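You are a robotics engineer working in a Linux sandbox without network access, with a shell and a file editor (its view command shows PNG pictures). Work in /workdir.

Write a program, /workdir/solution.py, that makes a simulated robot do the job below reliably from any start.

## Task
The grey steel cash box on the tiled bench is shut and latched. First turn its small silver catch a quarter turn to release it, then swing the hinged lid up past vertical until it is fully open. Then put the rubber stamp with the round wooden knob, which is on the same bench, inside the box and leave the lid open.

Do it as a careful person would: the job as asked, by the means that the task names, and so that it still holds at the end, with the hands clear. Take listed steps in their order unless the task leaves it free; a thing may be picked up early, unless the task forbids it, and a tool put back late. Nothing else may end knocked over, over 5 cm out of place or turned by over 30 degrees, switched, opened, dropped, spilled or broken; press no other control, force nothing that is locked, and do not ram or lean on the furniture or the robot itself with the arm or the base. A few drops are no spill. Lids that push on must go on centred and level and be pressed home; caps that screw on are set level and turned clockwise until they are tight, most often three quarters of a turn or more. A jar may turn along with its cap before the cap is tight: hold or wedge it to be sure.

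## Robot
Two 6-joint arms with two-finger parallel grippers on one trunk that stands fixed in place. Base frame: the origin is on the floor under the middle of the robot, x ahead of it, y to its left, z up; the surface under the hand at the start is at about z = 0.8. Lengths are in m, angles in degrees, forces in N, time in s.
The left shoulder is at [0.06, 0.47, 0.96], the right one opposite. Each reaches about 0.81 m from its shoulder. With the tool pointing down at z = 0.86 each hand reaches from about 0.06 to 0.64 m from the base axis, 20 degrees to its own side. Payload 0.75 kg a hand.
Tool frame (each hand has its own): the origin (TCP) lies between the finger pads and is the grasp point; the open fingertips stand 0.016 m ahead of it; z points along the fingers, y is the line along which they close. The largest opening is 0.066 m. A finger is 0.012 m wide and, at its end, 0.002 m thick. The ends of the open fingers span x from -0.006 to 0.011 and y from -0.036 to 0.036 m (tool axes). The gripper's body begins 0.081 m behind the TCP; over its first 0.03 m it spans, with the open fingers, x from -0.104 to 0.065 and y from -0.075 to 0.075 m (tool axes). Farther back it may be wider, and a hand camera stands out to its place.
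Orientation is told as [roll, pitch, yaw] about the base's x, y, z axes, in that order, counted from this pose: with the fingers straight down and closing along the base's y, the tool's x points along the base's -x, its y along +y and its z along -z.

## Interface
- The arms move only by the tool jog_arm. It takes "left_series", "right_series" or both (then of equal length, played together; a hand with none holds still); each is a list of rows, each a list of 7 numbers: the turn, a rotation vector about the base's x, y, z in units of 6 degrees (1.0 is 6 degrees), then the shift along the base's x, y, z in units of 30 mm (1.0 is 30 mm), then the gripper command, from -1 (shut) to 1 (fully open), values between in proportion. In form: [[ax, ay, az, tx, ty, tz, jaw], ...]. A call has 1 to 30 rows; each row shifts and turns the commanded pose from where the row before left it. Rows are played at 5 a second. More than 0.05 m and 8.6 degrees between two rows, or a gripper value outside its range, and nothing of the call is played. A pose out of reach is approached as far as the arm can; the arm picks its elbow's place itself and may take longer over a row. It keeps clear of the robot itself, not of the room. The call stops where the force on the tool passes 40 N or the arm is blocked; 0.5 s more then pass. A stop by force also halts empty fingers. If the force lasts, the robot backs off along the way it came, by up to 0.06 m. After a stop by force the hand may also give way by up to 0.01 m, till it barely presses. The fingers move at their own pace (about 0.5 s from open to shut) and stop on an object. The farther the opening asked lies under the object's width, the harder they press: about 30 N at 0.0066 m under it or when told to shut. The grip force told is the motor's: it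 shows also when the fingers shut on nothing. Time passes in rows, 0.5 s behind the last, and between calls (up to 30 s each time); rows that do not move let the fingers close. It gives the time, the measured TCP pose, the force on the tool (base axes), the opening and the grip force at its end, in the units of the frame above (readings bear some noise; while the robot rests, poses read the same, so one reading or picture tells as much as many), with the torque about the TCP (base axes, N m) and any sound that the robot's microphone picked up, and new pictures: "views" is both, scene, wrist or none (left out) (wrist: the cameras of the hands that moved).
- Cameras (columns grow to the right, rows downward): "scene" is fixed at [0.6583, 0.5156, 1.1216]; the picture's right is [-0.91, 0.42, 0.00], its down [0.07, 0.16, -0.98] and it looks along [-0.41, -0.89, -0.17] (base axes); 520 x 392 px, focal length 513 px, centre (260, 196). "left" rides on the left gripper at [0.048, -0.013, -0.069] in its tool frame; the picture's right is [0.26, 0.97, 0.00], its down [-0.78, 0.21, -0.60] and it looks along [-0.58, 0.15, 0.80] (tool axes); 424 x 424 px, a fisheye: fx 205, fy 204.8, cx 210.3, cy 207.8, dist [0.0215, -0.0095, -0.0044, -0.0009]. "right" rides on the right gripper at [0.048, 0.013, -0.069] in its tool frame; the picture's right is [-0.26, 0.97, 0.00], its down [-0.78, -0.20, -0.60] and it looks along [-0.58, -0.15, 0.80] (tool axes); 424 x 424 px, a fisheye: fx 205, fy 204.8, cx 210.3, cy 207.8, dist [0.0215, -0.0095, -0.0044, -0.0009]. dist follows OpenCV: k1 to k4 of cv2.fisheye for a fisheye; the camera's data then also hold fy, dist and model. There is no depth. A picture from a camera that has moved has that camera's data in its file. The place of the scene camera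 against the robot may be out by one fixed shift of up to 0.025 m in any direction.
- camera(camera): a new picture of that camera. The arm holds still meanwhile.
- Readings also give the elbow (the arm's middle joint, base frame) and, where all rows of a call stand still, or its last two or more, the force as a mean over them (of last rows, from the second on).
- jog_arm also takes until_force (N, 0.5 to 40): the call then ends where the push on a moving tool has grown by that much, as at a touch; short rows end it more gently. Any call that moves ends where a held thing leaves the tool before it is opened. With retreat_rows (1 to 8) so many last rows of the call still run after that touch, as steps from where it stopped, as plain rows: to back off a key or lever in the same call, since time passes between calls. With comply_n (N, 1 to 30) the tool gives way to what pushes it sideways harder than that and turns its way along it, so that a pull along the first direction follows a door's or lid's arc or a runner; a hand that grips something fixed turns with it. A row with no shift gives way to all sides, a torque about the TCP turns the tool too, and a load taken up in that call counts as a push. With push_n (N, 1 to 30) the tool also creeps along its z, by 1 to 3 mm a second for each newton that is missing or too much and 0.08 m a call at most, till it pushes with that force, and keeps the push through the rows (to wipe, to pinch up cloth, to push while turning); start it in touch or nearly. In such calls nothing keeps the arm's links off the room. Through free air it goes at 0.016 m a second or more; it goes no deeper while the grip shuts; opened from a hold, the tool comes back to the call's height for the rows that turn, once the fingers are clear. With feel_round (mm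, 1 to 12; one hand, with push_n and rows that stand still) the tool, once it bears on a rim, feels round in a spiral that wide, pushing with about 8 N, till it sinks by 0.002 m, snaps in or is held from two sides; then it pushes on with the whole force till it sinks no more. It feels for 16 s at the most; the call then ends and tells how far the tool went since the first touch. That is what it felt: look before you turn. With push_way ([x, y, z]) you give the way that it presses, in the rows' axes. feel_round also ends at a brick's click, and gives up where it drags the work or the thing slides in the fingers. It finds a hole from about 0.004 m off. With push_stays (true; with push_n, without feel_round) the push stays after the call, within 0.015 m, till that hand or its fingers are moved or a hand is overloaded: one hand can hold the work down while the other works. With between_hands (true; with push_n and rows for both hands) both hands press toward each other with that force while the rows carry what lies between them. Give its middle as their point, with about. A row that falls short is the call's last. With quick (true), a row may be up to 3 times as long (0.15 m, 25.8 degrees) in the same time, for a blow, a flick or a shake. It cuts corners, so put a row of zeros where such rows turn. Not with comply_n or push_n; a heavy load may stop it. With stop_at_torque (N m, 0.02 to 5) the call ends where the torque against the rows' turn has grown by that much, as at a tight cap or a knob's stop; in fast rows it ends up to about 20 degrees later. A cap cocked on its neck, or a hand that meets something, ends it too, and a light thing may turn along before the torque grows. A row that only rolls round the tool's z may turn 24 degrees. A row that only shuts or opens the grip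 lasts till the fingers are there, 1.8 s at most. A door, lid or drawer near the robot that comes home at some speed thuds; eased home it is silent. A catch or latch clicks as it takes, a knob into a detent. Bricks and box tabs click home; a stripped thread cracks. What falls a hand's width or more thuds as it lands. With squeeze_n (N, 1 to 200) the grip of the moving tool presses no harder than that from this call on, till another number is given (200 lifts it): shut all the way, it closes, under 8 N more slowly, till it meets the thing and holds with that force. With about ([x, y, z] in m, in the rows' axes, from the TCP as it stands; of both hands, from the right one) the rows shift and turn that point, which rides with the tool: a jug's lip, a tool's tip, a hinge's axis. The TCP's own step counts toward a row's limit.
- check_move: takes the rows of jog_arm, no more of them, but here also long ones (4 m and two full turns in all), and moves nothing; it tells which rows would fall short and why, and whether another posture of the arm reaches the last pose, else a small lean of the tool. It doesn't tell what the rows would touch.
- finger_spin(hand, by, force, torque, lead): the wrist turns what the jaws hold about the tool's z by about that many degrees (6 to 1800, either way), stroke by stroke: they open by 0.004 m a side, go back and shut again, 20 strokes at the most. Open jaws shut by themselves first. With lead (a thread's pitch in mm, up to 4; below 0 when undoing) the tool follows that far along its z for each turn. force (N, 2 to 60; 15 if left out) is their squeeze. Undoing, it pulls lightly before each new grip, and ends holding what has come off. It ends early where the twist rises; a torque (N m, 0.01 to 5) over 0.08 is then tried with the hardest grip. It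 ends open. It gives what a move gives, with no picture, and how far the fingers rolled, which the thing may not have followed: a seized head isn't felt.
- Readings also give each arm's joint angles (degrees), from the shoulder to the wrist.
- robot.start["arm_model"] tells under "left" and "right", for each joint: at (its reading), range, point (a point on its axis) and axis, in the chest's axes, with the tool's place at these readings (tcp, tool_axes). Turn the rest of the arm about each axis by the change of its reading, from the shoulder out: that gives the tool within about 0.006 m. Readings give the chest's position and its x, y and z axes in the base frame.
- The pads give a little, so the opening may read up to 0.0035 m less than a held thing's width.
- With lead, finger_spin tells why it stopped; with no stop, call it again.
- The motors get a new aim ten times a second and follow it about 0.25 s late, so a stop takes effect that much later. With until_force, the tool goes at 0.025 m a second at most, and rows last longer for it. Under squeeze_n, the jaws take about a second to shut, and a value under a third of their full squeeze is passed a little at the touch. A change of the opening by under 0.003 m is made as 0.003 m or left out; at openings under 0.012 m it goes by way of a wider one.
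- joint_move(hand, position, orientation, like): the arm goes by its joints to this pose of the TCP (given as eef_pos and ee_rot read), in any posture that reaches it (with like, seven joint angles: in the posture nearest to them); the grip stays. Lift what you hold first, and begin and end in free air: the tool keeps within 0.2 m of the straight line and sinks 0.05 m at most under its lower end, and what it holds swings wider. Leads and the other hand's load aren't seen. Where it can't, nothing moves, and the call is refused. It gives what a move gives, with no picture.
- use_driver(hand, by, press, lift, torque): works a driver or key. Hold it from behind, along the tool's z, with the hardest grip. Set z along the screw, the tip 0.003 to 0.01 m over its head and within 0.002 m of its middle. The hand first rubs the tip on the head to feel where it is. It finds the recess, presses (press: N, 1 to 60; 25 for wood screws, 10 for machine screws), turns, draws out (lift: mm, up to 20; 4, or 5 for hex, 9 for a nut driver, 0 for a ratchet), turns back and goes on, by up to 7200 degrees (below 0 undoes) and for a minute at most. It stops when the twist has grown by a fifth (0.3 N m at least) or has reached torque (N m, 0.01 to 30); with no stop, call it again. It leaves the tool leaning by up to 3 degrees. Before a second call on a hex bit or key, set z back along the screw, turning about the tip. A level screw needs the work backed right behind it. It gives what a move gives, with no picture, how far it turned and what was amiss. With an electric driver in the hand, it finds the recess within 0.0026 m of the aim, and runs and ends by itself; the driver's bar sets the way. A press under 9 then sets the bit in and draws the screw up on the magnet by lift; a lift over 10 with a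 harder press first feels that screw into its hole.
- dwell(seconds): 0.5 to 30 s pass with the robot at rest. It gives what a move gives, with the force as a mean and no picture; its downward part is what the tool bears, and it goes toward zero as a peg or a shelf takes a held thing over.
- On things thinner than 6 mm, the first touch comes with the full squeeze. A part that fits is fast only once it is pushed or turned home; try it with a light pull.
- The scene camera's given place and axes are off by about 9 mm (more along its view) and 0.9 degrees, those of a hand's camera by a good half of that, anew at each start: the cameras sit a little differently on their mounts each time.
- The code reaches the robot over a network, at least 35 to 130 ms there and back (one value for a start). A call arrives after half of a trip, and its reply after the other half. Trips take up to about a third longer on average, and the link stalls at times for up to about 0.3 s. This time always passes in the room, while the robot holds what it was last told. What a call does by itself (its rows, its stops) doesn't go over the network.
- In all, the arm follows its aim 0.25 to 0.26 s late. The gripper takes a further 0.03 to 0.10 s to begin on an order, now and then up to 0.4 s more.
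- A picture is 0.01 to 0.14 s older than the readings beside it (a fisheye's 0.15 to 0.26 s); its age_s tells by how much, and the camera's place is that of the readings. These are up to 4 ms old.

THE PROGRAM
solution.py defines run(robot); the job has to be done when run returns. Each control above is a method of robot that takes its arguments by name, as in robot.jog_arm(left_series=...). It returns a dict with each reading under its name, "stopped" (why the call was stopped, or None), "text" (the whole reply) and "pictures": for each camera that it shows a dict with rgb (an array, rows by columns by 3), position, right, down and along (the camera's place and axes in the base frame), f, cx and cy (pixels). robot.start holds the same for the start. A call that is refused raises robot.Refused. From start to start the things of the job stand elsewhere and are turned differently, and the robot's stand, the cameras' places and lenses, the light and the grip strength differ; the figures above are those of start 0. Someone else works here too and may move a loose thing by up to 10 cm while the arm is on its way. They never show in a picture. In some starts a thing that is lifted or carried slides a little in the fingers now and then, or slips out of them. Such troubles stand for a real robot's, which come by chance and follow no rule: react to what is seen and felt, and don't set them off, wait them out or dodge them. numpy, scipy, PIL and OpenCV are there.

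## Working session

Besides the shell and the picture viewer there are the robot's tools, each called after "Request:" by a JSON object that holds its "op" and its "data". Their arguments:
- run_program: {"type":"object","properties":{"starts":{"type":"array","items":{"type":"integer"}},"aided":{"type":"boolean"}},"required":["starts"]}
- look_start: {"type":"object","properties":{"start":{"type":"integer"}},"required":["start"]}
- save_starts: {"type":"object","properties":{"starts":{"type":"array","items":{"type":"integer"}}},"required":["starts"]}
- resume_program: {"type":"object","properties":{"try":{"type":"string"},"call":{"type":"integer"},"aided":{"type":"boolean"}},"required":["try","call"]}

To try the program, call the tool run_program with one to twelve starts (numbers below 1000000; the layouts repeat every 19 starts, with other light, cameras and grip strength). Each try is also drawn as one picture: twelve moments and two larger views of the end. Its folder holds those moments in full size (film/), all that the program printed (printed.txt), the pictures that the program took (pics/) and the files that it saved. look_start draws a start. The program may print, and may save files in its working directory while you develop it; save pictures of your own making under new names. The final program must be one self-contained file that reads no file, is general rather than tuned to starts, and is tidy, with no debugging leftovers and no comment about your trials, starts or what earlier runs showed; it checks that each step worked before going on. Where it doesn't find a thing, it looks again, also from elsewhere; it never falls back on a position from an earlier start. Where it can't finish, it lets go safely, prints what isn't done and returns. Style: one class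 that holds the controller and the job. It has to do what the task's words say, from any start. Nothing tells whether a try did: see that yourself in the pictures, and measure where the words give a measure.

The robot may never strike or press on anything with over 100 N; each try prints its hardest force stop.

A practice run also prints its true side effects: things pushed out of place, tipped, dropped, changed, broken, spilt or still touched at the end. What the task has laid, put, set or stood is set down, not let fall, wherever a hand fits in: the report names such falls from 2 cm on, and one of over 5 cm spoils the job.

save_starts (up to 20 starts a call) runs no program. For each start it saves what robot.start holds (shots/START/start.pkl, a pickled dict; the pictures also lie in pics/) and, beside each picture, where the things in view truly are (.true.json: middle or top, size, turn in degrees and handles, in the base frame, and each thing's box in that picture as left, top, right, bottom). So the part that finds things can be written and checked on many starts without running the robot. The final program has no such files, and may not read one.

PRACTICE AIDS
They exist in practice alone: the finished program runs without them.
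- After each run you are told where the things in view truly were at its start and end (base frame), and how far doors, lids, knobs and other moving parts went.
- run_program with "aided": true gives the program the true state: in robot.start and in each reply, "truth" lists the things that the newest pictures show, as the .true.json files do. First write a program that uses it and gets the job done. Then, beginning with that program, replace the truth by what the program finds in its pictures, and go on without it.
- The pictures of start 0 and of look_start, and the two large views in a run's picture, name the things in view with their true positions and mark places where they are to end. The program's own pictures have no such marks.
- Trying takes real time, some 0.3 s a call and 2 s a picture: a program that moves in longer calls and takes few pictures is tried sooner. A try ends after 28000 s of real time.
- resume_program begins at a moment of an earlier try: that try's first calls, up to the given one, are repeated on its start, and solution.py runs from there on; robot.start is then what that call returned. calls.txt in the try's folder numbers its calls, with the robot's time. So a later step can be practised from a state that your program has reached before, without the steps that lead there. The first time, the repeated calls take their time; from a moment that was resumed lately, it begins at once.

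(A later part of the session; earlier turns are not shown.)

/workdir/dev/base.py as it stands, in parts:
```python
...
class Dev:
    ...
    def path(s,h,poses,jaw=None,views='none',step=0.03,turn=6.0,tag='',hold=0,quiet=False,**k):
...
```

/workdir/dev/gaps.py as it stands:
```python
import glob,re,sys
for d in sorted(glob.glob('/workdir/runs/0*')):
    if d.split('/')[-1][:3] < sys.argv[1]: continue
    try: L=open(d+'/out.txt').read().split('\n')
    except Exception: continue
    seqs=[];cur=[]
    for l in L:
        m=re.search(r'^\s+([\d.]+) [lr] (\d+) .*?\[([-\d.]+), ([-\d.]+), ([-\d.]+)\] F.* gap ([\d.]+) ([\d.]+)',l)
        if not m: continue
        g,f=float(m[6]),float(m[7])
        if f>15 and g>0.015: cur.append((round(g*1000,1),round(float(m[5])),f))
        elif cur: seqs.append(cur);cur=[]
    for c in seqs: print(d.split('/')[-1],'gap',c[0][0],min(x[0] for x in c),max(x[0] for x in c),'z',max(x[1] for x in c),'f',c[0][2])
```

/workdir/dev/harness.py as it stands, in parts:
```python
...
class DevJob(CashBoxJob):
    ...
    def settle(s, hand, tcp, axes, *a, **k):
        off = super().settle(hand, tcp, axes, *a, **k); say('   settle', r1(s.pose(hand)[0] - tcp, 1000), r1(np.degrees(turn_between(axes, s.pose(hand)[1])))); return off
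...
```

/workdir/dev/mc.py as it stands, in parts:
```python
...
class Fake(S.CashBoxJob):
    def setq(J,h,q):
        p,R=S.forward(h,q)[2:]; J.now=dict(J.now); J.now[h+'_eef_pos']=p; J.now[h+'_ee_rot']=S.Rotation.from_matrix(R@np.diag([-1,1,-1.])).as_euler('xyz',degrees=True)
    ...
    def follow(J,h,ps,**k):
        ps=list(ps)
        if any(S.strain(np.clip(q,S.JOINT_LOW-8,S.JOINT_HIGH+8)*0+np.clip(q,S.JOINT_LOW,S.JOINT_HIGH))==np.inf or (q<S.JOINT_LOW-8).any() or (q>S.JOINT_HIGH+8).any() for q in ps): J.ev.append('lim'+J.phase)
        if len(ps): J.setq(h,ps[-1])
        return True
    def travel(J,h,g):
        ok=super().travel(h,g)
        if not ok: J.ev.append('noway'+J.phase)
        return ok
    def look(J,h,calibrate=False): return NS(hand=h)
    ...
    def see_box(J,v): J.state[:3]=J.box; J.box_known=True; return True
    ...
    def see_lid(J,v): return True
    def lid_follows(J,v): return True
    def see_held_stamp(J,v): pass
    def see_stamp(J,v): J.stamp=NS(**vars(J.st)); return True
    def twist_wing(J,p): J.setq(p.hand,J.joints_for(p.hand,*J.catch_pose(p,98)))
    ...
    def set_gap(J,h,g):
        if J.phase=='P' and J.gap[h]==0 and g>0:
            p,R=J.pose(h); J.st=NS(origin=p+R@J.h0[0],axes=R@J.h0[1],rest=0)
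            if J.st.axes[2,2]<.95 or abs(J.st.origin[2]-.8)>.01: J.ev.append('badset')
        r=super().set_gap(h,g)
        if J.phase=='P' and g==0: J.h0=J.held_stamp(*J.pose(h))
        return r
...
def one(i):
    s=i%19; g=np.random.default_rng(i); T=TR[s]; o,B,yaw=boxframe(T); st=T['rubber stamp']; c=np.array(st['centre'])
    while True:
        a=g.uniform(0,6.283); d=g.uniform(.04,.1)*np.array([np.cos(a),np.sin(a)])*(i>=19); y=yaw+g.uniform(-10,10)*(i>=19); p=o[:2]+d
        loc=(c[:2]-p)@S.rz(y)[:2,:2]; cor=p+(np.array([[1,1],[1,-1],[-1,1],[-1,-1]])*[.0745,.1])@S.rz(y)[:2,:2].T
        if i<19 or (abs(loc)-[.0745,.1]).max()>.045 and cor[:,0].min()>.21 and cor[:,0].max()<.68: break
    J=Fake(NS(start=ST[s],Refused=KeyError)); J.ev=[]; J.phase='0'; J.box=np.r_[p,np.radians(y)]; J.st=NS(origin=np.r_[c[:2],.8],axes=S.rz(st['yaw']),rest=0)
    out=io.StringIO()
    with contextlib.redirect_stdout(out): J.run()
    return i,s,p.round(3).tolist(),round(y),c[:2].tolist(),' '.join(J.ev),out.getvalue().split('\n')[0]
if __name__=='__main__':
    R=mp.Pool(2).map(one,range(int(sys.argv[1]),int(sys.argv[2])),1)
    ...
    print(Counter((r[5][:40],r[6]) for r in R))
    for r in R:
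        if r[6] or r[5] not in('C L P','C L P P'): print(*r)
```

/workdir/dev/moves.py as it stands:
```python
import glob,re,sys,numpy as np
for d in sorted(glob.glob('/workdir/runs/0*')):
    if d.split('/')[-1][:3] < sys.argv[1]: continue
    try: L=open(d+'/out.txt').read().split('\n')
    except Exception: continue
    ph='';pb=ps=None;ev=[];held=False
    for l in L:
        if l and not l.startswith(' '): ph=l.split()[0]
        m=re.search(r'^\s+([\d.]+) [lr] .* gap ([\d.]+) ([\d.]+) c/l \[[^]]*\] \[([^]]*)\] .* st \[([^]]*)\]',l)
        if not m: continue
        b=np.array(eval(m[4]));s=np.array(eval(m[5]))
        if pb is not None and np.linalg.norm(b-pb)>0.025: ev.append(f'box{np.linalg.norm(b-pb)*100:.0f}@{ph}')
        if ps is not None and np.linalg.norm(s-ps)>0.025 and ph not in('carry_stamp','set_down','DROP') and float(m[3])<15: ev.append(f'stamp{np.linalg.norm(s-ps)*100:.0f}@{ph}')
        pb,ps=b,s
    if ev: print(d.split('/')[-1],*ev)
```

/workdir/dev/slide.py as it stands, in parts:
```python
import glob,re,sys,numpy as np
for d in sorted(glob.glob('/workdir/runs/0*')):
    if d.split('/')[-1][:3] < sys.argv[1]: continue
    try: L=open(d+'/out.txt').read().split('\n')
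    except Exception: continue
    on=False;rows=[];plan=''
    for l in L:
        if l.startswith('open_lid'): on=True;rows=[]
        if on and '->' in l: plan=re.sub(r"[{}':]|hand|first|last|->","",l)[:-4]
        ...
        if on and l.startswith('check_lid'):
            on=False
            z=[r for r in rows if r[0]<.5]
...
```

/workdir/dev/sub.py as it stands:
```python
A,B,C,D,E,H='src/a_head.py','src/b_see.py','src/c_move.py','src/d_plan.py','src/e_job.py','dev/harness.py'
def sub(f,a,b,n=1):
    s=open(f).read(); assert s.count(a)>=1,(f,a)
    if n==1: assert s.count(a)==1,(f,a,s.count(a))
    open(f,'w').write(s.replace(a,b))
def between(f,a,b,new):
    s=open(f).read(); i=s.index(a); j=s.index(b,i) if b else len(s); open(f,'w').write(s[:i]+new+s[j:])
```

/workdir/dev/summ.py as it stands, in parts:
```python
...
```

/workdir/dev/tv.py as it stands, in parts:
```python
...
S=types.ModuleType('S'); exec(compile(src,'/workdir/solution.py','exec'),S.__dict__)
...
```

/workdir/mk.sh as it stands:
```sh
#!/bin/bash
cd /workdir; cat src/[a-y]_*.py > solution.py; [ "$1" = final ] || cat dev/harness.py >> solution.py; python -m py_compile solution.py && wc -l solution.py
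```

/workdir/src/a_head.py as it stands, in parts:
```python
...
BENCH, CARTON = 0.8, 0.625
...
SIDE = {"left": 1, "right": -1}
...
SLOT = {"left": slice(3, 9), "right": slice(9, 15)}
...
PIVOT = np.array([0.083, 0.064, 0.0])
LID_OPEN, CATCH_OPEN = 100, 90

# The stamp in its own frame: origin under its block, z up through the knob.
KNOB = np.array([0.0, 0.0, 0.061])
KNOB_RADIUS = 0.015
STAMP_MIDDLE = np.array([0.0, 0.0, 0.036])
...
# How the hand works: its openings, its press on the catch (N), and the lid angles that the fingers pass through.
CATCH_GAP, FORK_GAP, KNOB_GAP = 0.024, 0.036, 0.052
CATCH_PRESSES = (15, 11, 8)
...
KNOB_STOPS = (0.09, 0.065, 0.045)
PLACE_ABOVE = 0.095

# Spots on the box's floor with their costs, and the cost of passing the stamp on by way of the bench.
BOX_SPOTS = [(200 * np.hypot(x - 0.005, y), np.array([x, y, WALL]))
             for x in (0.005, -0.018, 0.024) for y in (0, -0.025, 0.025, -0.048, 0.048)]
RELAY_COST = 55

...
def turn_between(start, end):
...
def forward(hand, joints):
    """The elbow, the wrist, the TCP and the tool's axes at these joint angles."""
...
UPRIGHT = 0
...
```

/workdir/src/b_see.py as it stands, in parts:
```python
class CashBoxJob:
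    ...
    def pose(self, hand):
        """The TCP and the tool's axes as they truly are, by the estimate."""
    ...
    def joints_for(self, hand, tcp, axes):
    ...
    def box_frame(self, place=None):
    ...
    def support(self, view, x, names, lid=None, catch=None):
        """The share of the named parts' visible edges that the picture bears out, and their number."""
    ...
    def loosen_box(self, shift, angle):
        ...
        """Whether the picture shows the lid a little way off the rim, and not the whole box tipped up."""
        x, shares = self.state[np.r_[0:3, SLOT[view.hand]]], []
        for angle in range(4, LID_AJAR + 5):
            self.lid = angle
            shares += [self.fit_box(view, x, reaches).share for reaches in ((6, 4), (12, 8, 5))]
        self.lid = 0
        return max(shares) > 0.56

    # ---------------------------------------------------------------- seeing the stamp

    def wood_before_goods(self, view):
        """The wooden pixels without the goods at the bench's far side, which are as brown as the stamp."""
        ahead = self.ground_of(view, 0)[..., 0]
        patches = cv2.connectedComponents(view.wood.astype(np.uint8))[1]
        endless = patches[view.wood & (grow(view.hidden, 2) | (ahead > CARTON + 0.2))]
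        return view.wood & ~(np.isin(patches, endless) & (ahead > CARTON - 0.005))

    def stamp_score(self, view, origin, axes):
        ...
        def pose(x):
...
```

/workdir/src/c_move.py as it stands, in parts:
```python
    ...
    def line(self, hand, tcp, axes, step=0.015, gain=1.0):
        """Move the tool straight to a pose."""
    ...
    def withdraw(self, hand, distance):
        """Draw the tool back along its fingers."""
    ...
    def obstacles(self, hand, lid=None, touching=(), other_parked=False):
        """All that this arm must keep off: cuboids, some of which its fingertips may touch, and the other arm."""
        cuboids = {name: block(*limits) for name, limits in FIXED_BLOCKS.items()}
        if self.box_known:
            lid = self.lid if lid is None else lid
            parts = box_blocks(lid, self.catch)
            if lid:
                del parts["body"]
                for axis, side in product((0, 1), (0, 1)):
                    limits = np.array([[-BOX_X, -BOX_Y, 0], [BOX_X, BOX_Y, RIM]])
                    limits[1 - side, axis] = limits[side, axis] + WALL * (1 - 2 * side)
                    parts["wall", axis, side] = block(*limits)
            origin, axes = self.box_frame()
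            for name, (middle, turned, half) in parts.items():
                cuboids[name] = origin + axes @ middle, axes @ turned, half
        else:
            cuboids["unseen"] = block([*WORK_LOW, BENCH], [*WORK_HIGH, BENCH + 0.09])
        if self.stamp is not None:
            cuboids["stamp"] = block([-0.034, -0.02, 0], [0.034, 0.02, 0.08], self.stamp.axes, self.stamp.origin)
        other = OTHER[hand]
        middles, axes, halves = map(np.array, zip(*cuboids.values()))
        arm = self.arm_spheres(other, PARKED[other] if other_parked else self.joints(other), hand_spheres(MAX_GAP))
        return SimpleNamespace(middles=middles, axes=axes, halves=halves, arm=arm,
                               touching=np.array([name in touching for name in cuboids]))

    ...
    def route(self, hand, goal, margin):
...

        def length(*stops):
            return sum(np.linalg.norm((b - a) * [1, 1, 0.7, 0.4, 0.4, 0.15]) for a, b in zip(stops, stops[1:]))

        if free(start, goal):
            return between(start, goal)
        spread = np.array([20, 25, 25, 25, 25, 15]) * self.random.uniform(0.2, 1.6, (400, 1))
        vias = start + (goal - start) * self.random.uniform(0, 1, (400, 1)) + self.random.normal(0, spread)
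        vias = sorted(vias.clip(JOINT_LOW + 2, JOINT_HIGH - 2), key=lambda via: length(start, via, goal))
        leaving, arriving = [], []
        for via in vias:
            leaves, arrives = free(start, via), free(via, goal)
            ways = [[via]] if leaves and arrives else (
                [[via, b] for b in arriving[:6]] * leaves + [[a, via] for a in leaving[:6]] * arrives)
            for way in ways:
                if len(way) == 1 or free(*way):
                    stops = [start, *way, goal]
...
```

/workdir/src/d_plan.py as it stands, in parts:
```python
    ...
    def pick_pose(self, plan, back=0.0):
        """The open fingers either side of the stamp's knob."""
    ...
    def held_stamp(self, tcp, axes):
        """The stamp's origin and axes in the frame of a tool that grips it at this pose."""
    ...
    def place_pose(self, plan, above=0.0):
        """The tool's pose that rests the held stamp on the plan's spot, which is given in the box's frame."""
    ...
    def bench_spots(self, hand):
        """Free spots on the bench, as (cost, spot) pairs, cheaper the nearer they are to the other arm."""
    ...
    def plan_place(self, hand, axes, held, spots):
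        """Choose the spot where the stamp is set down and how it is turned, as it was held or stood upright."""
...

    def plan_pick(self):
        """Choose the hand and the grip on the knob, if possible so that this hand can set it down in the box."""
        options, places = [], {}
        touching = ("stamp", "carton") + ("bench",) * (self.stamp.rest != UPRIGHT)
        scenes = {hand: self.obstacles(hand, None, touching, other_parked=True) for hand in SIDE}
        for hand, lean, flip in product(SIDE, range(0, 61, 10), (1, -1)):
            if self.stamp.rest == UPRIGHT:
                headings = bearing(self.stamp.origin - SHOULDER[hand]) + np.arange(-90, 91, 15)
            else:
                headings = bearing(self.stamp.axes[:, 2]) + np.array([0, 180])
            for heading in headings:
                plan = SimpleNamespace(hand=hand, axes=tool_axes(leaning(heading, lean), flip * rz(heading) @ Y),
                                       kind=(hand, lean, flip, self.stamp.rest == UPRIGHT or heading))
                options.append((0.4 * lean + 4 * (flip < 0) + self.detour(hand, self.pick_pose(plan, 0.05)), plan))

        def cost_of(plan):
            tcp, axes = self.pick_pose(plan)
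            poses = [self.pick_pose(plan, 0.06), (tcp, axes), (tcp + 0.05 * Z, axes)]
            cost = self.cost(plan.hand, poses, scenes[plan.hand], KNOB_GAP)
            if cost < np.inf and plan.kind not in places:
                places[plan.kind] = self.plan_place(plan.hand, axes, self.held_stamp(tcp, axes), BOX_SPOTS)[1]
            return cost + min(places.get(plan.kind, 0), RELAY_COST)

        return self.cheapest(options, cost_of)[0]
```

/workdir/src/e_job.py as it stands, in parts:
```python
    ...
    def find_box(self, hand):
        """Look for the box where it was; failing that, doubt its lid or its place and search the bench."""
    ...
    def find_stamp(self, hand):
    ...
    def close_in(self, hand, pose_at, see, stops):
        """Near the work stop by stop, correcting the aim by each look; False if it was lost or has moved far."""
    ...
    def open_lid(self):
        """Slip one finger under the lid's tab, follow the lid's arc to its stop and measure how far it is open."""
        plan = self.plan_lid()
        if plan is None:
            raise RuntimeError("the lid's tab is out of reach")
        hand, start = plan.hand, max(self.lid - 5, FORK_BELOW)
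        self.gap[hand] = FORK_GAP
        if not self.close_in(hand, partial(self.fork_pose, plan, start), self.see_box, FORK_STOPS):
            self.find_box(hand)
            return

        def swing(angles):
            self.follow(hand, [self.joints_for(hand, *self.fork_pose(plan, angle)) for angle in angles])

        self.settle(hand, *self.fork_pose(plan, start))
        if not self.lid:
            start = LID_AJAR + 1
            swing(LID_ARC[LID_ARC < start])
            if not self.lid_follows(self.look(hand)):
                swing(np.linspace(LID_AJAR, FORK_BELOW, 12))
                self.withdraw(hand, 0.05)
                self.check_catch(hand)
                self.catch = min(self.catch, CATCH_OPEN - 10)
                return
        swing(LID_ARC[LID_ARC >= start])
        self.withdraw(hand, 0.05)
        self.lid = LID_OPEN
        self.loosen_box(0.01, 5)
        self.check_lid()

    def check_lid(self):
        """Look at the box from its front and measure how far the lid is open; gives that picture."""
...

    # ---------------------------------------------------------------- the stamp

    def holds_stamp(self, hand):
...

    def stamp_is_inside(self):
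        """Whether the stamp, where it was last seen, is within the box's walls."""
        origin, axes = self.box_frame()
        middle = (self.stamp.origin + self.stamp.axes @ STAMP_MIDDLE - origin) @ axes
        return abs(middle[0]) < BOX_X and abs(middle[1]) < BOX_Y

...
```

```bash
cd /workdir && python - <<'EOF'
import sys; sys.path.insert(0,'dev')
from sub import *
sub(A,"CATCH_GAP, FORK_GAP, KNOB_GAP = 0.024, 0.036, 0.052","CATCH_GAP, FORK_GAP, KNOB_GAP = 0.024, 0.05, 0.052")
sub(A,"LID_OPEN, CATCH_OPEN = 100, 90\n","LID_OPEN, CATCH_OPEN = 100, 90\n\n# The extra room that the arms leave behind the open lid, where a light touch would shut it.\nLID_BERTH = 0.014\n")
sub(A,"PLACE_ABOVE = 0.095","\n# How high the stamp is lifted off the bench, and how high it comes in over the box's floor.\nLIFT, PLACE_ABOVE = 0.05, 0.095")
sub(C,'''                del parts["body"]
''','''                del parts["body"]
                middle, turned, half = parts["lid"]
                swell = LID_BERTH / 2 * Z * ("lid" not in touching)
                parts["lid"] = middle + turned @ swell, turned, half + swell
''')
sub(C,'''        def length(*stops):
            return sum(np.linalg.norm((b - a) * [1, 1, 0.7, 0.4, 0.4, 0.15]) for a, b in zip(stops, stops[1:]))
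''','''        def effort(via):
            """The way's length in the joints; with a load, also how high it leads."""
            height = max(0, forward(hand, via)[2][2] - BENCH - 0.16) if self.held is not None else 0
            return np.linalg.norm(([start, goal] - via) * [1, 1, 0.7, 0.4, 0.4, 0.15], axis=1).sum() + 600 * height
''')
sub(C,"key=lambda via: length(start, via, goal))","key=effort)")
sub(D,'''    def plan_pick(self):
        """Choose the hand and the grip on the knob, if possible so that this hand can set it down in the box."""
        options, places = [], {}
        touching = ("stamp", "carton") + ("bench",) * (self.stamp.rest != UPRIGHT)
        scenes = {hand: self.obstacles(hand, None, touching, other_parked=True) for hand in SIDE}
''','''    def pick_cost(self, plan):
        """What speaks against this grip and the lift after it, with the stamp where it was last seen."""
        touching = ("stamp", "carton") + ("bench",) * (self.stamp.rest != UPRIGHT)
        scene = self.obstacles(plan.hand, None, touching, other_parked=True)
        tcp, axes = self.pick_pose(plan)
        return self.cost(plan.hand, [self.pick_pose(plan, 0.06), (tcp, axes), (tcp + LIFT * Z, axes)], scene, KNOB_GAP)

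    def plan_pick(self):
        """Choose the hand and the grip on the knob, if possible so that this hand can set it down in the box."""
        options, places = [], {}
''')
sub(D,'''            tcp, axes = self.pick_pose(plan)
            poses = [self.pick_pose(plan, 0.06), (tcp, axes), (tcp + 0.05 * Z, axes)]
            cost = self.cost(plan.hand, poses, scenes[plan.hand], KNOB_GAP)
            if cost < np.inf and plan.kind not in places:
                places[plan.kind] = self.plan_place(plan.hand, axes, self.held_stamp(tcp, axes), BOX_SPOTS)[1]
''','''            cost, held = self.pick_cost(plan), self.held_stamp(*self.pick_pose(plan))
            if cost < np.inf and plan.kind not in places:
                places[plan.kind] = self.plan_place(plan.hand, plan.axes, held, BOX_SPOTS)[1]
''')
sub(B,'''    # ---------------------------------------------------------------- seeing the stamp
''','''    def lid_is_missing(self, view):
        """Whether the open lid's edges ought to show in the picture and do not."""
        share, count = self.support(view, self.state[np.r_[0:3, SLOT[view.hand]]], ["lid"])
        return count >= 10 and share < 0.15

    # ---------------------------------------------------------------- seeing the stamp
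''')
sub(E,'''        self.loosen_box(0.01, 5)
        self.check_lid()
''','''        self.loosen_box(0.01, 5)
        self.check_lid_and_stamp(hand)
''')
between(E,"    # ---------------------------------------------------------------- the stamp\n","    def stamp_is_inside",'''    def check_lid_and_stamp(self, hand):
        """Measure the lid and find the stamp, in one picture if that shows both."""
        if not self.see_stamp(self.check_lid()):
            self.find_stamp(hand)

    # ---------------------------------------------------------------- the stamp

    def holds_stamp(self, hand):
        return self.gap[hand] == 0 and self.now[hand + "_finger_gap"] > 0.012

    def pick_stamp(self, plan):
        """Grip the stamp's knob and lift it; tells whether the fingers closed on it."""
        def see(view):
            return self.see_stamp(view) and self.pick_cost(plan) < np.inf

        hand = plan.hand
        self.gap[hand] = KNOB_GAP
        if not self.close_in(hand, partial(self.pick_pose, plan), see, KNOB_STOPS):
            return False
        self.settle(hand, *self.pick_pose(plan), tolerance=0.002)
        if self.set_gap(hand, 0) < 0.022:
            self.set_gap(hand, KNOB_GAP)
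            self.withdraw(hand, KNOB_STOPS[0])
            return False
        tcp, axes = self.pose(hand)
        self.held, self.stamp, self.placed = self.held_stamp(tcp, axes), None, False
        self.line(hand, tcp + LIFT * Z, axes)
        self.see_held_stamp(self.look(hand))
        return True

    def carry_stamp(self, hand):
        """Bring the held stamp over the open box; gives the plan for setting it down, None if it can't go there."""
        def see(view):
            self.see_held_stamp(view)
            slid = np.linalg.norm(turn_between(plan.held[1], self.held[1])) > 0.2
            return self.holds_stamp(hand) and self.see_box(view) and not slid

        for _ in range(5):
            plan = self.plan_place(hand, self.pose(hand)[1], self.held, BOX_SPOTS)[0]
            if plan is None or not self.holds_stamp(hand):
                break
            arrived = self.close_in(hand, partial(self.place_pose, plan), see, (PLACE_ABOVE,))
            view = self.look(hand)
            if arrived:
                plan.held = self.held
                return None if self.lid_is_missing(view) else plan
            if self.holds_stamp(hand) and not self.see_box(view):
                self.find_box(hand)
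        return None

    def go_to_bench(self, hand):
        """Bring the held stamp over a free spot of the bench; gives the plan for setting it down."""
        plan = self.plan_place(hand, self.pose(hand)[1], self.held, self.bench_spots(hand))[0]
        if plan is not None and self.travel(hand, self.joints_for(hand, *self.place_pose(plan, LIFT))):
            return plan
        (tcp, axes), (origin, box) = self.pose(hand), self.box_frame()
        return SimpleNamespace(axes=axes, held=self.held, spot=(tcp - origin) @ box * [1, 1, 0])

    def lower_stamp(self, hand, plan):
        """Lower the stamp onto the plan's spot; False if it was lost or met something on the way."""
        return all(self.holds_stamp(hand) and self.settle(hand, *self.place_pose(plan, above), 0.0035, tries) < 0.018
                   for above, tries in ((0.025, 2), (-0.002, 3)))

    def set_down(self, hand, plan=None):
        """Set the stamp down as planned, else on the bench, and let go; tells whether it was held until it stood."""
        stands = plan is not None and self.lower_stamp(hand, plan)
        if not stands and self.holds_stamp(hand):
            if plan is not None:
                self.line(hand, *self.place_pose(plan, PLACE_ABOVE))
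            stands = self.lower_stamp(hand, self.go_to_bench(hand))
        self.stamp = SimpleNamespace(origin=np.array([*self.pose(hand)[0][:2], BENCH]), axes=np.eye(3), rest=UPRIGHT)
        self.held = None
        self.set_gap(hand, KNOB_GAP)
        self.withdraw(hand, 0.06)
        return stands

    def move_stamp(self):
        """Take the stamp to the box, or to where the other hand can take it on, then look where it is."""
        plan = self.plan_pick()
        if plan is None:
            raise RuntimeError("the stamp is out of reach")
        hand = plan.hand
        if self.pick_stamp(plan):
            stands = self.set_down(hand, self.carry_stamp(hand))
            self.check_lid_and_stamp(hand)
            self.placed = stands
        elif not self.see_stamp(self.look(hand)):
            self.find_stamp(hand)

''')
sub('dev/mc.py',"    def lid_follows(J,v): return True\n","    def lid_follows(J,v): return True\n    def lid_is_missing(J,v): return False\n")
sub('dev/mc.py',"        if len(ps): J.setq(h,ps[-1])\n","        if len(ps): J.setq(h,ps[-1])\n        if J.held is not None: J.zmax=max([J.zmax]+[S.forward(h,q)[2][2] for q in ps])\n")
sub('dev/mc.py',"J.ev=[];","J.ev=[]; J.zmax=0;")
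sub('dev/mc.py',"out.getvalue().split('\\n')[0]","out.getvalue().split('\\n')[0],round(J.zmax,3)")
sub('dev/mc.py',"    for r in R:\n","    print('zmax',np.percentile([r[7] for r in R],[50,75,90,100]))\n    for r in R:\n")
EOF
./mk.sh; awk 'length>120{print FILENAME": "FNR": "length}' src/*.py; time python dev/mc.py 0 190 2>&1 | tail -40
```

```text
1477 solution.py
Counter({('C L P', ''): 147, ('C L P P', ''): 42, ('C L P P P P P P P P P P P P P P', 'Not done: set the stamp down in the box'): 1})
zmax [0.973   0.98575 1.0492  1.237  ]
48 10 [0.401, 0.084] 100 [0.344, -0.166] C L P P P P P P P P P P P P P P Not done: set the stamp down in the box 0.972
real	5m9.547s
user	10m9.354s
sys	0m0.129s
```

```bash
cd /workdir && cat > dev/mc1.py <<'EOF'
from mc import *
import mc
S.MAX_STEPS=6
op,opl=Fake.plan_pick,Fake.plan_place
def pp(J):
    J.q=True; p=op(J); J.q=False; print('pick',J.stamp.origin.round(3),p and (p.kind,p.axes[:,2].round(2),round(J.pick_cost(p),1)),file=sys.stderr); return p
def pl(J,h,a,held,sp):
    r=opl(J,h,a,held,sp)
    if not J.q or VERB: print('   place',h,'plan' if J.q else 'real',len(sp),r[0] and r[0].spot.round(3),round(r[1],1),file=sys.stderr)
    return r
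Fake.plan_pick,Fake.plan_place=pp,pl; VERB=len(sys.argv)>2
print(one(int(sys.argv[1])))
EOF
python dev/mc1.py 48 v 2>&1 | cut -c1-150 | head -60
```

```text
   place right plan 15 None inf
   place right plan 15 None inf
   place right plan 15 None inf
   place right plan 15 None inf
   place right plan 15 None inf
   place right plan 15 [0.024 0.048 0.002] 36.3
   place right plan 15 None inf
   place right plan 15 [0.024 0.048 0.002] 35.4
   place right plan 15 [0.024 0.048 0.002] 32.2
   place right plan 15 [0.024 0.048 0.002] 33.0
   place left plan 15 [-0.018  0.025  0.002] 27.2
   place right plan 15 [0.005 0.048 0.002] 38.7
   place right plan 15 [0.024 0.025 0.002] 38.1
   place left plan 15 [-0.018 -0.048  0.002] 44.5
   place left plan 15 [0.005 0.    0.002] 27.6
   place right plan 15 None inf
pick [ 0.344 -0.166  0.8  ] (('right', 0, 1, True), array([ 0.,  0., -1.]), np.float64(3.3))
   place right real 15 None inf
   place right real 18 [-0.205  0.129  0.   ] 135.7
   place right plan 15 None inf
   place right plan 15 None inf
   place right plan 15 None inf
   place right plan 15 None inf
   place right plan 15 None inf
   place right plan 15 [0.024 0.048 0.002] 33.9
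   place right plan 15 None inf
   place right plan 15 [0.024 0.048 0.002] 36.0
   place right plan 15 [0.005 0.048 0.002] 30.4
   place right plan 15 [0.024 0.025 0.002] 32.3
   place left plan 15 [-0.018  0.048  0.002] 28.2
   place right plan 15 [0.024 0.048 0.002] 36.9
   place right plan 15 [0.005 0.025 0.002] 29.7
   place left plan 15 [0.005 0.    0.002] 26.3
   place right plan 15 None inf
pick [ 0.31  -0.14   0.798] (('right', 0, 1, True), array([ 0.,  0., -1.]), np.float64(4.6))
   place right real 15 None inf
   place right real 18 [-0.205  0.129  0.   ] 135.7
   place right plan 15 None inf
   place right plan 15 None inf
   place right plan 15 None inf
   place right plan 15 None inf
   place right plan 15 None inf
   place right plan 15 [0.024 0.048 0.002] 33.9
   place right plan 15 None inf
   place right plan 15 [0.024 0.048 0.002] 36.0
   place right plan 15 [0.005 0.048 0.002] 30.4
   place right plan 15 [0.024 0.025 0.002] 32.3
   place right plan 15 [0.024 0.048 0.002] 36.9
   place right plan 15 [0.005 0.025 0.002] 29.7
   place left plan 15 [0.005 0.    0.002] 26.3
   place right plan 15 None inf
pick [ 0.31  -0.14   0.798] (('right', 0, 1, True), array([ 0.,  0., -1.]), np.float64(2.0))
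   place right real 15 None inf
   place right real 18 [-0.205  0.129  0.   ] 135.7
   place right plan 15 None inf
   place right plan 15 None inf
   place right plan 15 None inf
   place right plan 15 None inf
   place right plan 15 None inf
   place right plan 15 [0.024 0.048 0.002] 33.9
```

```bash
cd /workdir && python - <<'EOF'
import sys; sys.path.insert(0,'dev')
from sub import *
sub(A,'''# Spots on the box's floor with their costs, and the cost of passing the stamp on by way of the bench.''','''# Spots on the box's floor with their costs; the cost of passing the stamp on by way of the bench, once and again.''')
sub(A,"RELAY_COST = 55","RELAY_COST, SECOND_RELAY_COST = 55, 200")
sub(D,"return cost + min(places.get(plan.kind, 0), RELAY_COST)","return cost + min(places.get(plan.kind, 0), SECOND_RELAY_COST if self.placed else RELAY_COST)")
EOF
./mk.sh; python dev/mc1.py 48 2>&1 | cut -c1-150 | head -20;  time python dev/mc.py 190 475 2>&1 | tail -40
```

```text
1477 solution.py
pick [ 0.344 -0.166  0.8  ] (('right', 0, 1, True), array([ 0.,  0., -1.]), np.float64(3.3))
   place right real 15 None inf
   place right real 18 [-0.205  0.129  0.   ] 135.7
pick [ 0.31  -0.14   0.798] (('right', 30, 1, True), array([ 0.46,  0.19, -0.87]), np.float64(13.9))
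   place right real 15 [0.024 0.048 0.002] 33.9
(48, 10, [0.401, 0.084], 100, [0.344, -0.166], 'C L P P', '', np.float64(1.0))
Counter({('C L P', ''): 229, ('C L P P', ''): 56})
zmax [0.973  0.985  1.0342 1.332 ]
real	8m24.878s
user	16m35.425s
sys	0m0.297s
```

Request:
{"op": "run_program", "data": {"starts": [110,34,39,50,42,36], "aided": true}}

```text
start 110: the program ran to its end; ended at 306 s after 151 calls; force stops 0; side effects: none; picture: runs/025_start110/film.png
truly, at the start (base frame, m): cash box catch middle [0.27, -0.032, 0.873], turned to -0.0 degrees (shut 0.0, open 90.0); cash box lid middle [0.359, -0.073, 0.865], turned to -0.0 degrees (shut 0.0, open 100.0); rubber stamp middle [0.33, -0.235, 0.839], turned 5.0 degrees; cash box middle [0.357, -0.069, 0.834], turned 115.0 degrees; ink pad middle [0.41, 0.25, 0.808], turned -90.0 degrees
truly, at the end (base frame, m): cash box catch middle [0.274, -0.021, 0.873], turned to 90.0 degrees (shut 0.0, open 90.0); cash box lid middle [0.399, -0.155, 0.94], turned to 100.0 degrees (shut 0.0, open 100.0); rubber stamp middle [0.373, -0.096, 0.818], turned -160.0 degrees; cash box middle [0.358, -0.067, 0.834], turned 115.0 degrees; ink pad middle [0.41, 0.25, 0.808], turned -90.0 degrees
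truly, parts that move: cash box catch turns from 0 (shut) to 90 (open) degrees: -0 at the start, -0 to 90 on the way, 90 at the end; cash box lid turns from 0 (shut) to 100 (open) degrees: -0 at the start, -0 to 100 on the way, 100 at the end; scale needle turns from -60 (shut) to 410 (open) degrees: -0 at the start, -0 to -0 on the way, -0 at the end

start 34: the program ran to its end; ended at 248 s after 117 calls; force stops 0; side effects: rubber stamp was let fall 3 cm into its place; picture: runs/025_start34/film.png
truly, at the start (base frame, m): cash box catch middle [0.27, -0.032, 0.873], turned to -0.0 degrees (shut 0.0, open 90.0); cash box lid middle [0.359, -0.073, 0.865], turned to -0.0 degrees (shut 0.0, open 100.0); rubber stamp middle [0.33, -0.235, 0.839], turned 5.0 degrees; cash box middle [0.357, -0.069, 0.834], turned 115.0 degrees; ink pad middle [0.41, 0.25, 0.808], turned -90.0 degrees
truly, at the end (base frame, m): cash box catch middle [0.278, -0.016, 0.873], turned to 90.0 degrees (shut 0.0, open 90.0); cash box lid middle [0.4, -0.154, 0.94], turned to 100.0 degrees (shut 0.0, open 100.0); rubber stamp middle [0.369, -0.095, 0.818], turned -84.0 degrees; cash box middle [0.361, -0.064, 0.834], turned 114.0 degrees; ink pad middle [0.41, 0.25, 0.808], turned -90.0 degrees
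truly, parts that move: cash box catch turns from 0 (shut) to 90 (open) degrees: -0 at the start, -0 to 90 on the way, 90 at the end; cash box lid turns from 0 (shut) to 100 (open) degrees: -0 at the start, -0 to 100 on the way, 100 at the end

start 39: the program ran to its end; ended at 194 s after 88 calls; force stops 0; side effects: none; picture: runs/025_start39/film.png
truly, at the start (base frame, m): cash box catch middle [0.311, 0.018, 0.873], turned to -0.0 degrees (shut 0.0, open 90.0); cash box lid middle [0.374, -0.056, 0.865], turned to -0.0 degrees (shut 0.0, open 100.0); rubber stamp middle [0.298, -0.258, 0.839], turned 89.0 degrees; cash box middle [0.374, -0.053, 0.834], turned 89.0 degrees; ink pad middle [0.41, 0.3, 0.808], turned -90.0 degrees
truly, at the end (base frame, m): cash box catch middle [0.318, 0.024, 0.873], turned to 90.0 degrees (shut 0.0, open 90.0); cash box lid middle [0.38, -0.149, 0.94], turned to 100.0 degrees (shut 0.0, open 100.0); rubber stamp middle [0.374, -0.054, 0.841], turned -75.0 degrees; cash box middle [0.377, -0.051, 0.834], turned 92.0 degrees; ink pad middle [0.41, 0.3, 0.808], turned -90.0 degrees
truly, parts that move: cash box catch turns from 0 (shut) to 90 (open) degrees: -0 at the start, -0 to 90 on the way, 90 at the end; cash box lid turns from 0 (shut) to 100 (open) degrees: -0 at the start, -0 to 100 on the way, 100 at the end; scale needle turns from -60 (shut) to 410 (open) degrees: -0 at the start, -0 to -0 on the way, -0 at the end

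start 50: the program ran to its end; ended at 197 s after 93 calls; force stops 0; side effects: none; picture: runs/025_start50/film.png
truly, at the start (base frame, m): cash box catch middle [0.317, -0.08, 0.873], turned to -0.0 degrees (shut 0.0, open 90.0); cash box lid middle [0.397, -0.025, 0.865], turned to -0.0 degrees (shut 0.0, open 100.0); rubber stamp middle [0.408, -0.318, 0.839], turned 140.0 degrees; cash box middle [0.394, -0.024, 0.834], turned 173.0 degrees; ink pad middle [0.46, 0.3, 0.808], turned -90.0 degrees
truly, at the end (base frame, m): cash box catch middle [0.311, -0.074, 0.873], turned to 90.0 degrees (shut 0.0, open 90.0); cash box lid middle [0.491, -0.035, 0.94], turned to 100.0 degrees (shut 0.0, open 100.0); rubber stamp middle [0.377, -0.047, 0.841], turned 139.0 degrees; cash box middle [0.394, -0.025, 0.834], turned 174.0 degrees; ink pad middle [0.46, 0.3, 0.808], turned -90.0 degrees
truly, parts that move: cash box catch turns from 0 (shut) to 90 (open) degrees: -0 at the start, -0 to 90 on the way, 90 at the end; cash box lid turns from 0 (shut) to 100 (open) degrees: -0 at the start, -0 to 100 on the way, 100 at the end

start 42: the program ran to its end; ended at 197 s after 102 calls; force stops 0; side effects: none; picture: runs/025_start42/film.png
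truly, at the start (base frame, m): cash box catch middle [0.481, -0.005, 0.873], turned to -0.0 degrees (shut 0.0, open 90.0); cash box lid middle [0.434, 0.08, 0.865], turned to -0.0 degrees (shut 0.0, open 100.0); rubber stamp middle [0.405, -0.255, 0.839], turned -166.0 degrees; cash box middle [0.434, 0.077, 0.834], turned -102.0 degrees; ink pad middle [0.46, 0.35, 0.808], turned -90.0 degrees
truly, at the end (base frame, m): cash box catch middle [0.476, -0.003, 0.873], turned to 90.0 degrees (shut 0.0, open 90.0); cash box lid middle [0.458, 0.18, 0.94], turned to 100.0 degrees (shut 0.0, open 100.0); rubber stamp middle [0.403, 0.071, 0.841], turned -52.0 degrees; cash box middle [0.437, 0.084, 0.834], turned -102.0 degrees; ink pad middle [0.46, 0.35, 0.808], turned -90.0 degrees
truly, parts that move: cash box catch turns from 0 (shut) to 90 (open) degrees: -0 at the start, -0 to 90 on the way, 90 at the end; cash box lid turns from 0 (shut) to 100 (open) degrees: -0 at the start, -0 to 100 on the way, 100 at the end; scale needle turns from -60 (shut) to 410 (open) degrees: -0 at the start, -0 to -0 on the way, -0 at the end

start 36: the program ran to its end; ended at 217 s after 95 calls; force stops 0; side effects: none; picture: runs/025_start36/film.png
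truly, at the start (base frame, m): cash box catch middle [0.449, 0.039, 0.873], turned to -0.0 degrees (shut 0.0, open 90.0); cash box lid middle [0.543, 0.066, 0.865], turned to -0.0 degrees (shut 0.0, open 100.0); rubber stamp middle [0.494, -0.233, 0.839], turned -26.0 degrees; cash box middle [0.539, 0.068, 0.834], turned 155.0 degrees; ink pad middle [0.46, 0.35, 0.808], turned -90.0 degrees
truly, at the end (base frame, m): cash box catch middle [0.437, -0.046, 0.873], turned to 90.0 degrees (shut 0.0, open 90.0); cash box lid middle [0.619, -0.07, 0.94], turned to 100.0 degrees (shut 0.0, open 100.0); rubber stamp middle [0.506, -0.074, 0.841], turned 49.0 degrees; cash box middle [0.531, -0.028, 0.834], turned 155.0 degrees; ink pad middle [0.46, 0.35, 0.808], turned -90.0 degrees
truly, parts that move: cash box catch turns from 0 (shut) to 90 (open) degrees: -0 at the start, -0 to 90 on the way, 90 at the end; cash box lid turns from 0 (shut) to 100 (open) degrees: -0 at the start, -0 to 100 on the way, 100 at the end; scale needle turns from -60 (shut) to 410 (open) degrees: -0 at the start, -0 to -0 on the way, -0 at the end; zero screw turns from -150 (shut) to 150 (open) degrees: 0 at the start, 0 to 0 on the way, 0 at the end; dial scale cradle slides from -2 (shut) to 16 (open) mm: -0 at the start, -0 to -0 on the way, -0 at the end
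```

```bash
cd /workdir && python dev/summ.py 025; python dev/slide.py 025; python dev/gaps.py 025; python dev/moves.py 025
```

```text
025_start34 248.3 fs fb C(r) mc90/90.0 L(l) aj0.8 ml102/100.0 !s17 fs !s18(r) P(r) P S ml100/100.0 LETGO | [90.0, 100.0] [0.361, -0.064, 0.834] 114.0 0 st [0.369, -0.095, 0.818] 89
025_start36 216.5 fs fb C(l) fb C(r) mc90/90.0 L(r) aj0.78 ml102/100.0(r) P S ml102/100.0 LETGO | [90.0, 100.0] [0.531, -0.028, 0.834] 155.0 0 st [0.506, -0.074, 0.841] 0
025_start39 194.0 fs fb C(l) mc90/90.0 L(l) aj0.73 ml100/100.0 !s16 fs(r) P S ml100/100.0 LETGO | [90.0, 100.0] [0.377, -0.051, 0.834] 92.0 0 st [0.374, -0.054, 0.841] 0
025_start42 197.3 fs fb C(r) mc93/90.0 L(r) aj0.73 ml100/100.0 !s17 fs(r) P S ml100/100.0 LETGO | [90.0, 100.0] [0.437, 0.084, 0.834] -102.0 0 st [0.403, 0.071, 0.841] 0
025_start50 197.2 fs fb C(r) mc90/90.0 L(r) aj0.76 ml100/100.0 !s17 fs(r) P S ml100/100.0 LETGO | [90.0, 100.0] [0.394, -0.025, 0.834] 174.0 0 st [0.377, -0.047, 0.841] 0
025_start110 305.6 fs fb C(r) mc90/90.0 L(l) aj0.78 ml102/100.0 !s17 fs !s18(r) P(r) P(r) P(r) P(r) P(r) P(r) P(r) P !b41 !b42 fb S ml100/100.0 LETGO | [90.0, 100.0] [0.358, -0.067, 0.834] 115.0 0 st [0.373, -0.096, 0.818] 89
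025_start110    left, flip -1,  [35, 20],  [25, 0], slide 0 lid 100.0 slid 1 turn 0.0 grip 0.4
025_start34    left, flip -1,  [35, 20],  [25, 0], slide 0 lid 100.0 slid 0 turn 0.0 grip 0.9
025_start36    right, flip -1,  [35, -20],  [55, -40], slide 0 lid 100.0 slid 1 turn 0.0 grip 0.9
025_start39    left, flip -1,  [35, 10],  [35, -20], slide 0 lid 100.0 slid 0 turn 0.0 grip 0.5
025_start42    right, flip 1,  [35, -10],  [5, 0], slide 0 lid 100.0 slid 7 turn -1.0 grip 0.9
025_start50    right, flip -1,  [50, 0],  [55, -20], slide 0 lid 100.0 slid 1 turn -1.0 grip 0.6
025_start110 gap 28.0 27.7 28.0 z 1219 f 32.8
025_start34 gap 29.4 28.9 29.9 z 1138 f 32.9
025_start36 gap 27.7 27.7 27.7 z 959 f 33.5
025_start39 gap 28.1 28.1 28.1 z 1097 f 32.4
025_start42 gap 28.3 28.2 28.3 z 965 f 29.4
025_start50 gap 28.2 28.2 28.6 z 961 f 25.3
025_start36 box6@plan_catch box4@plan_catch
```

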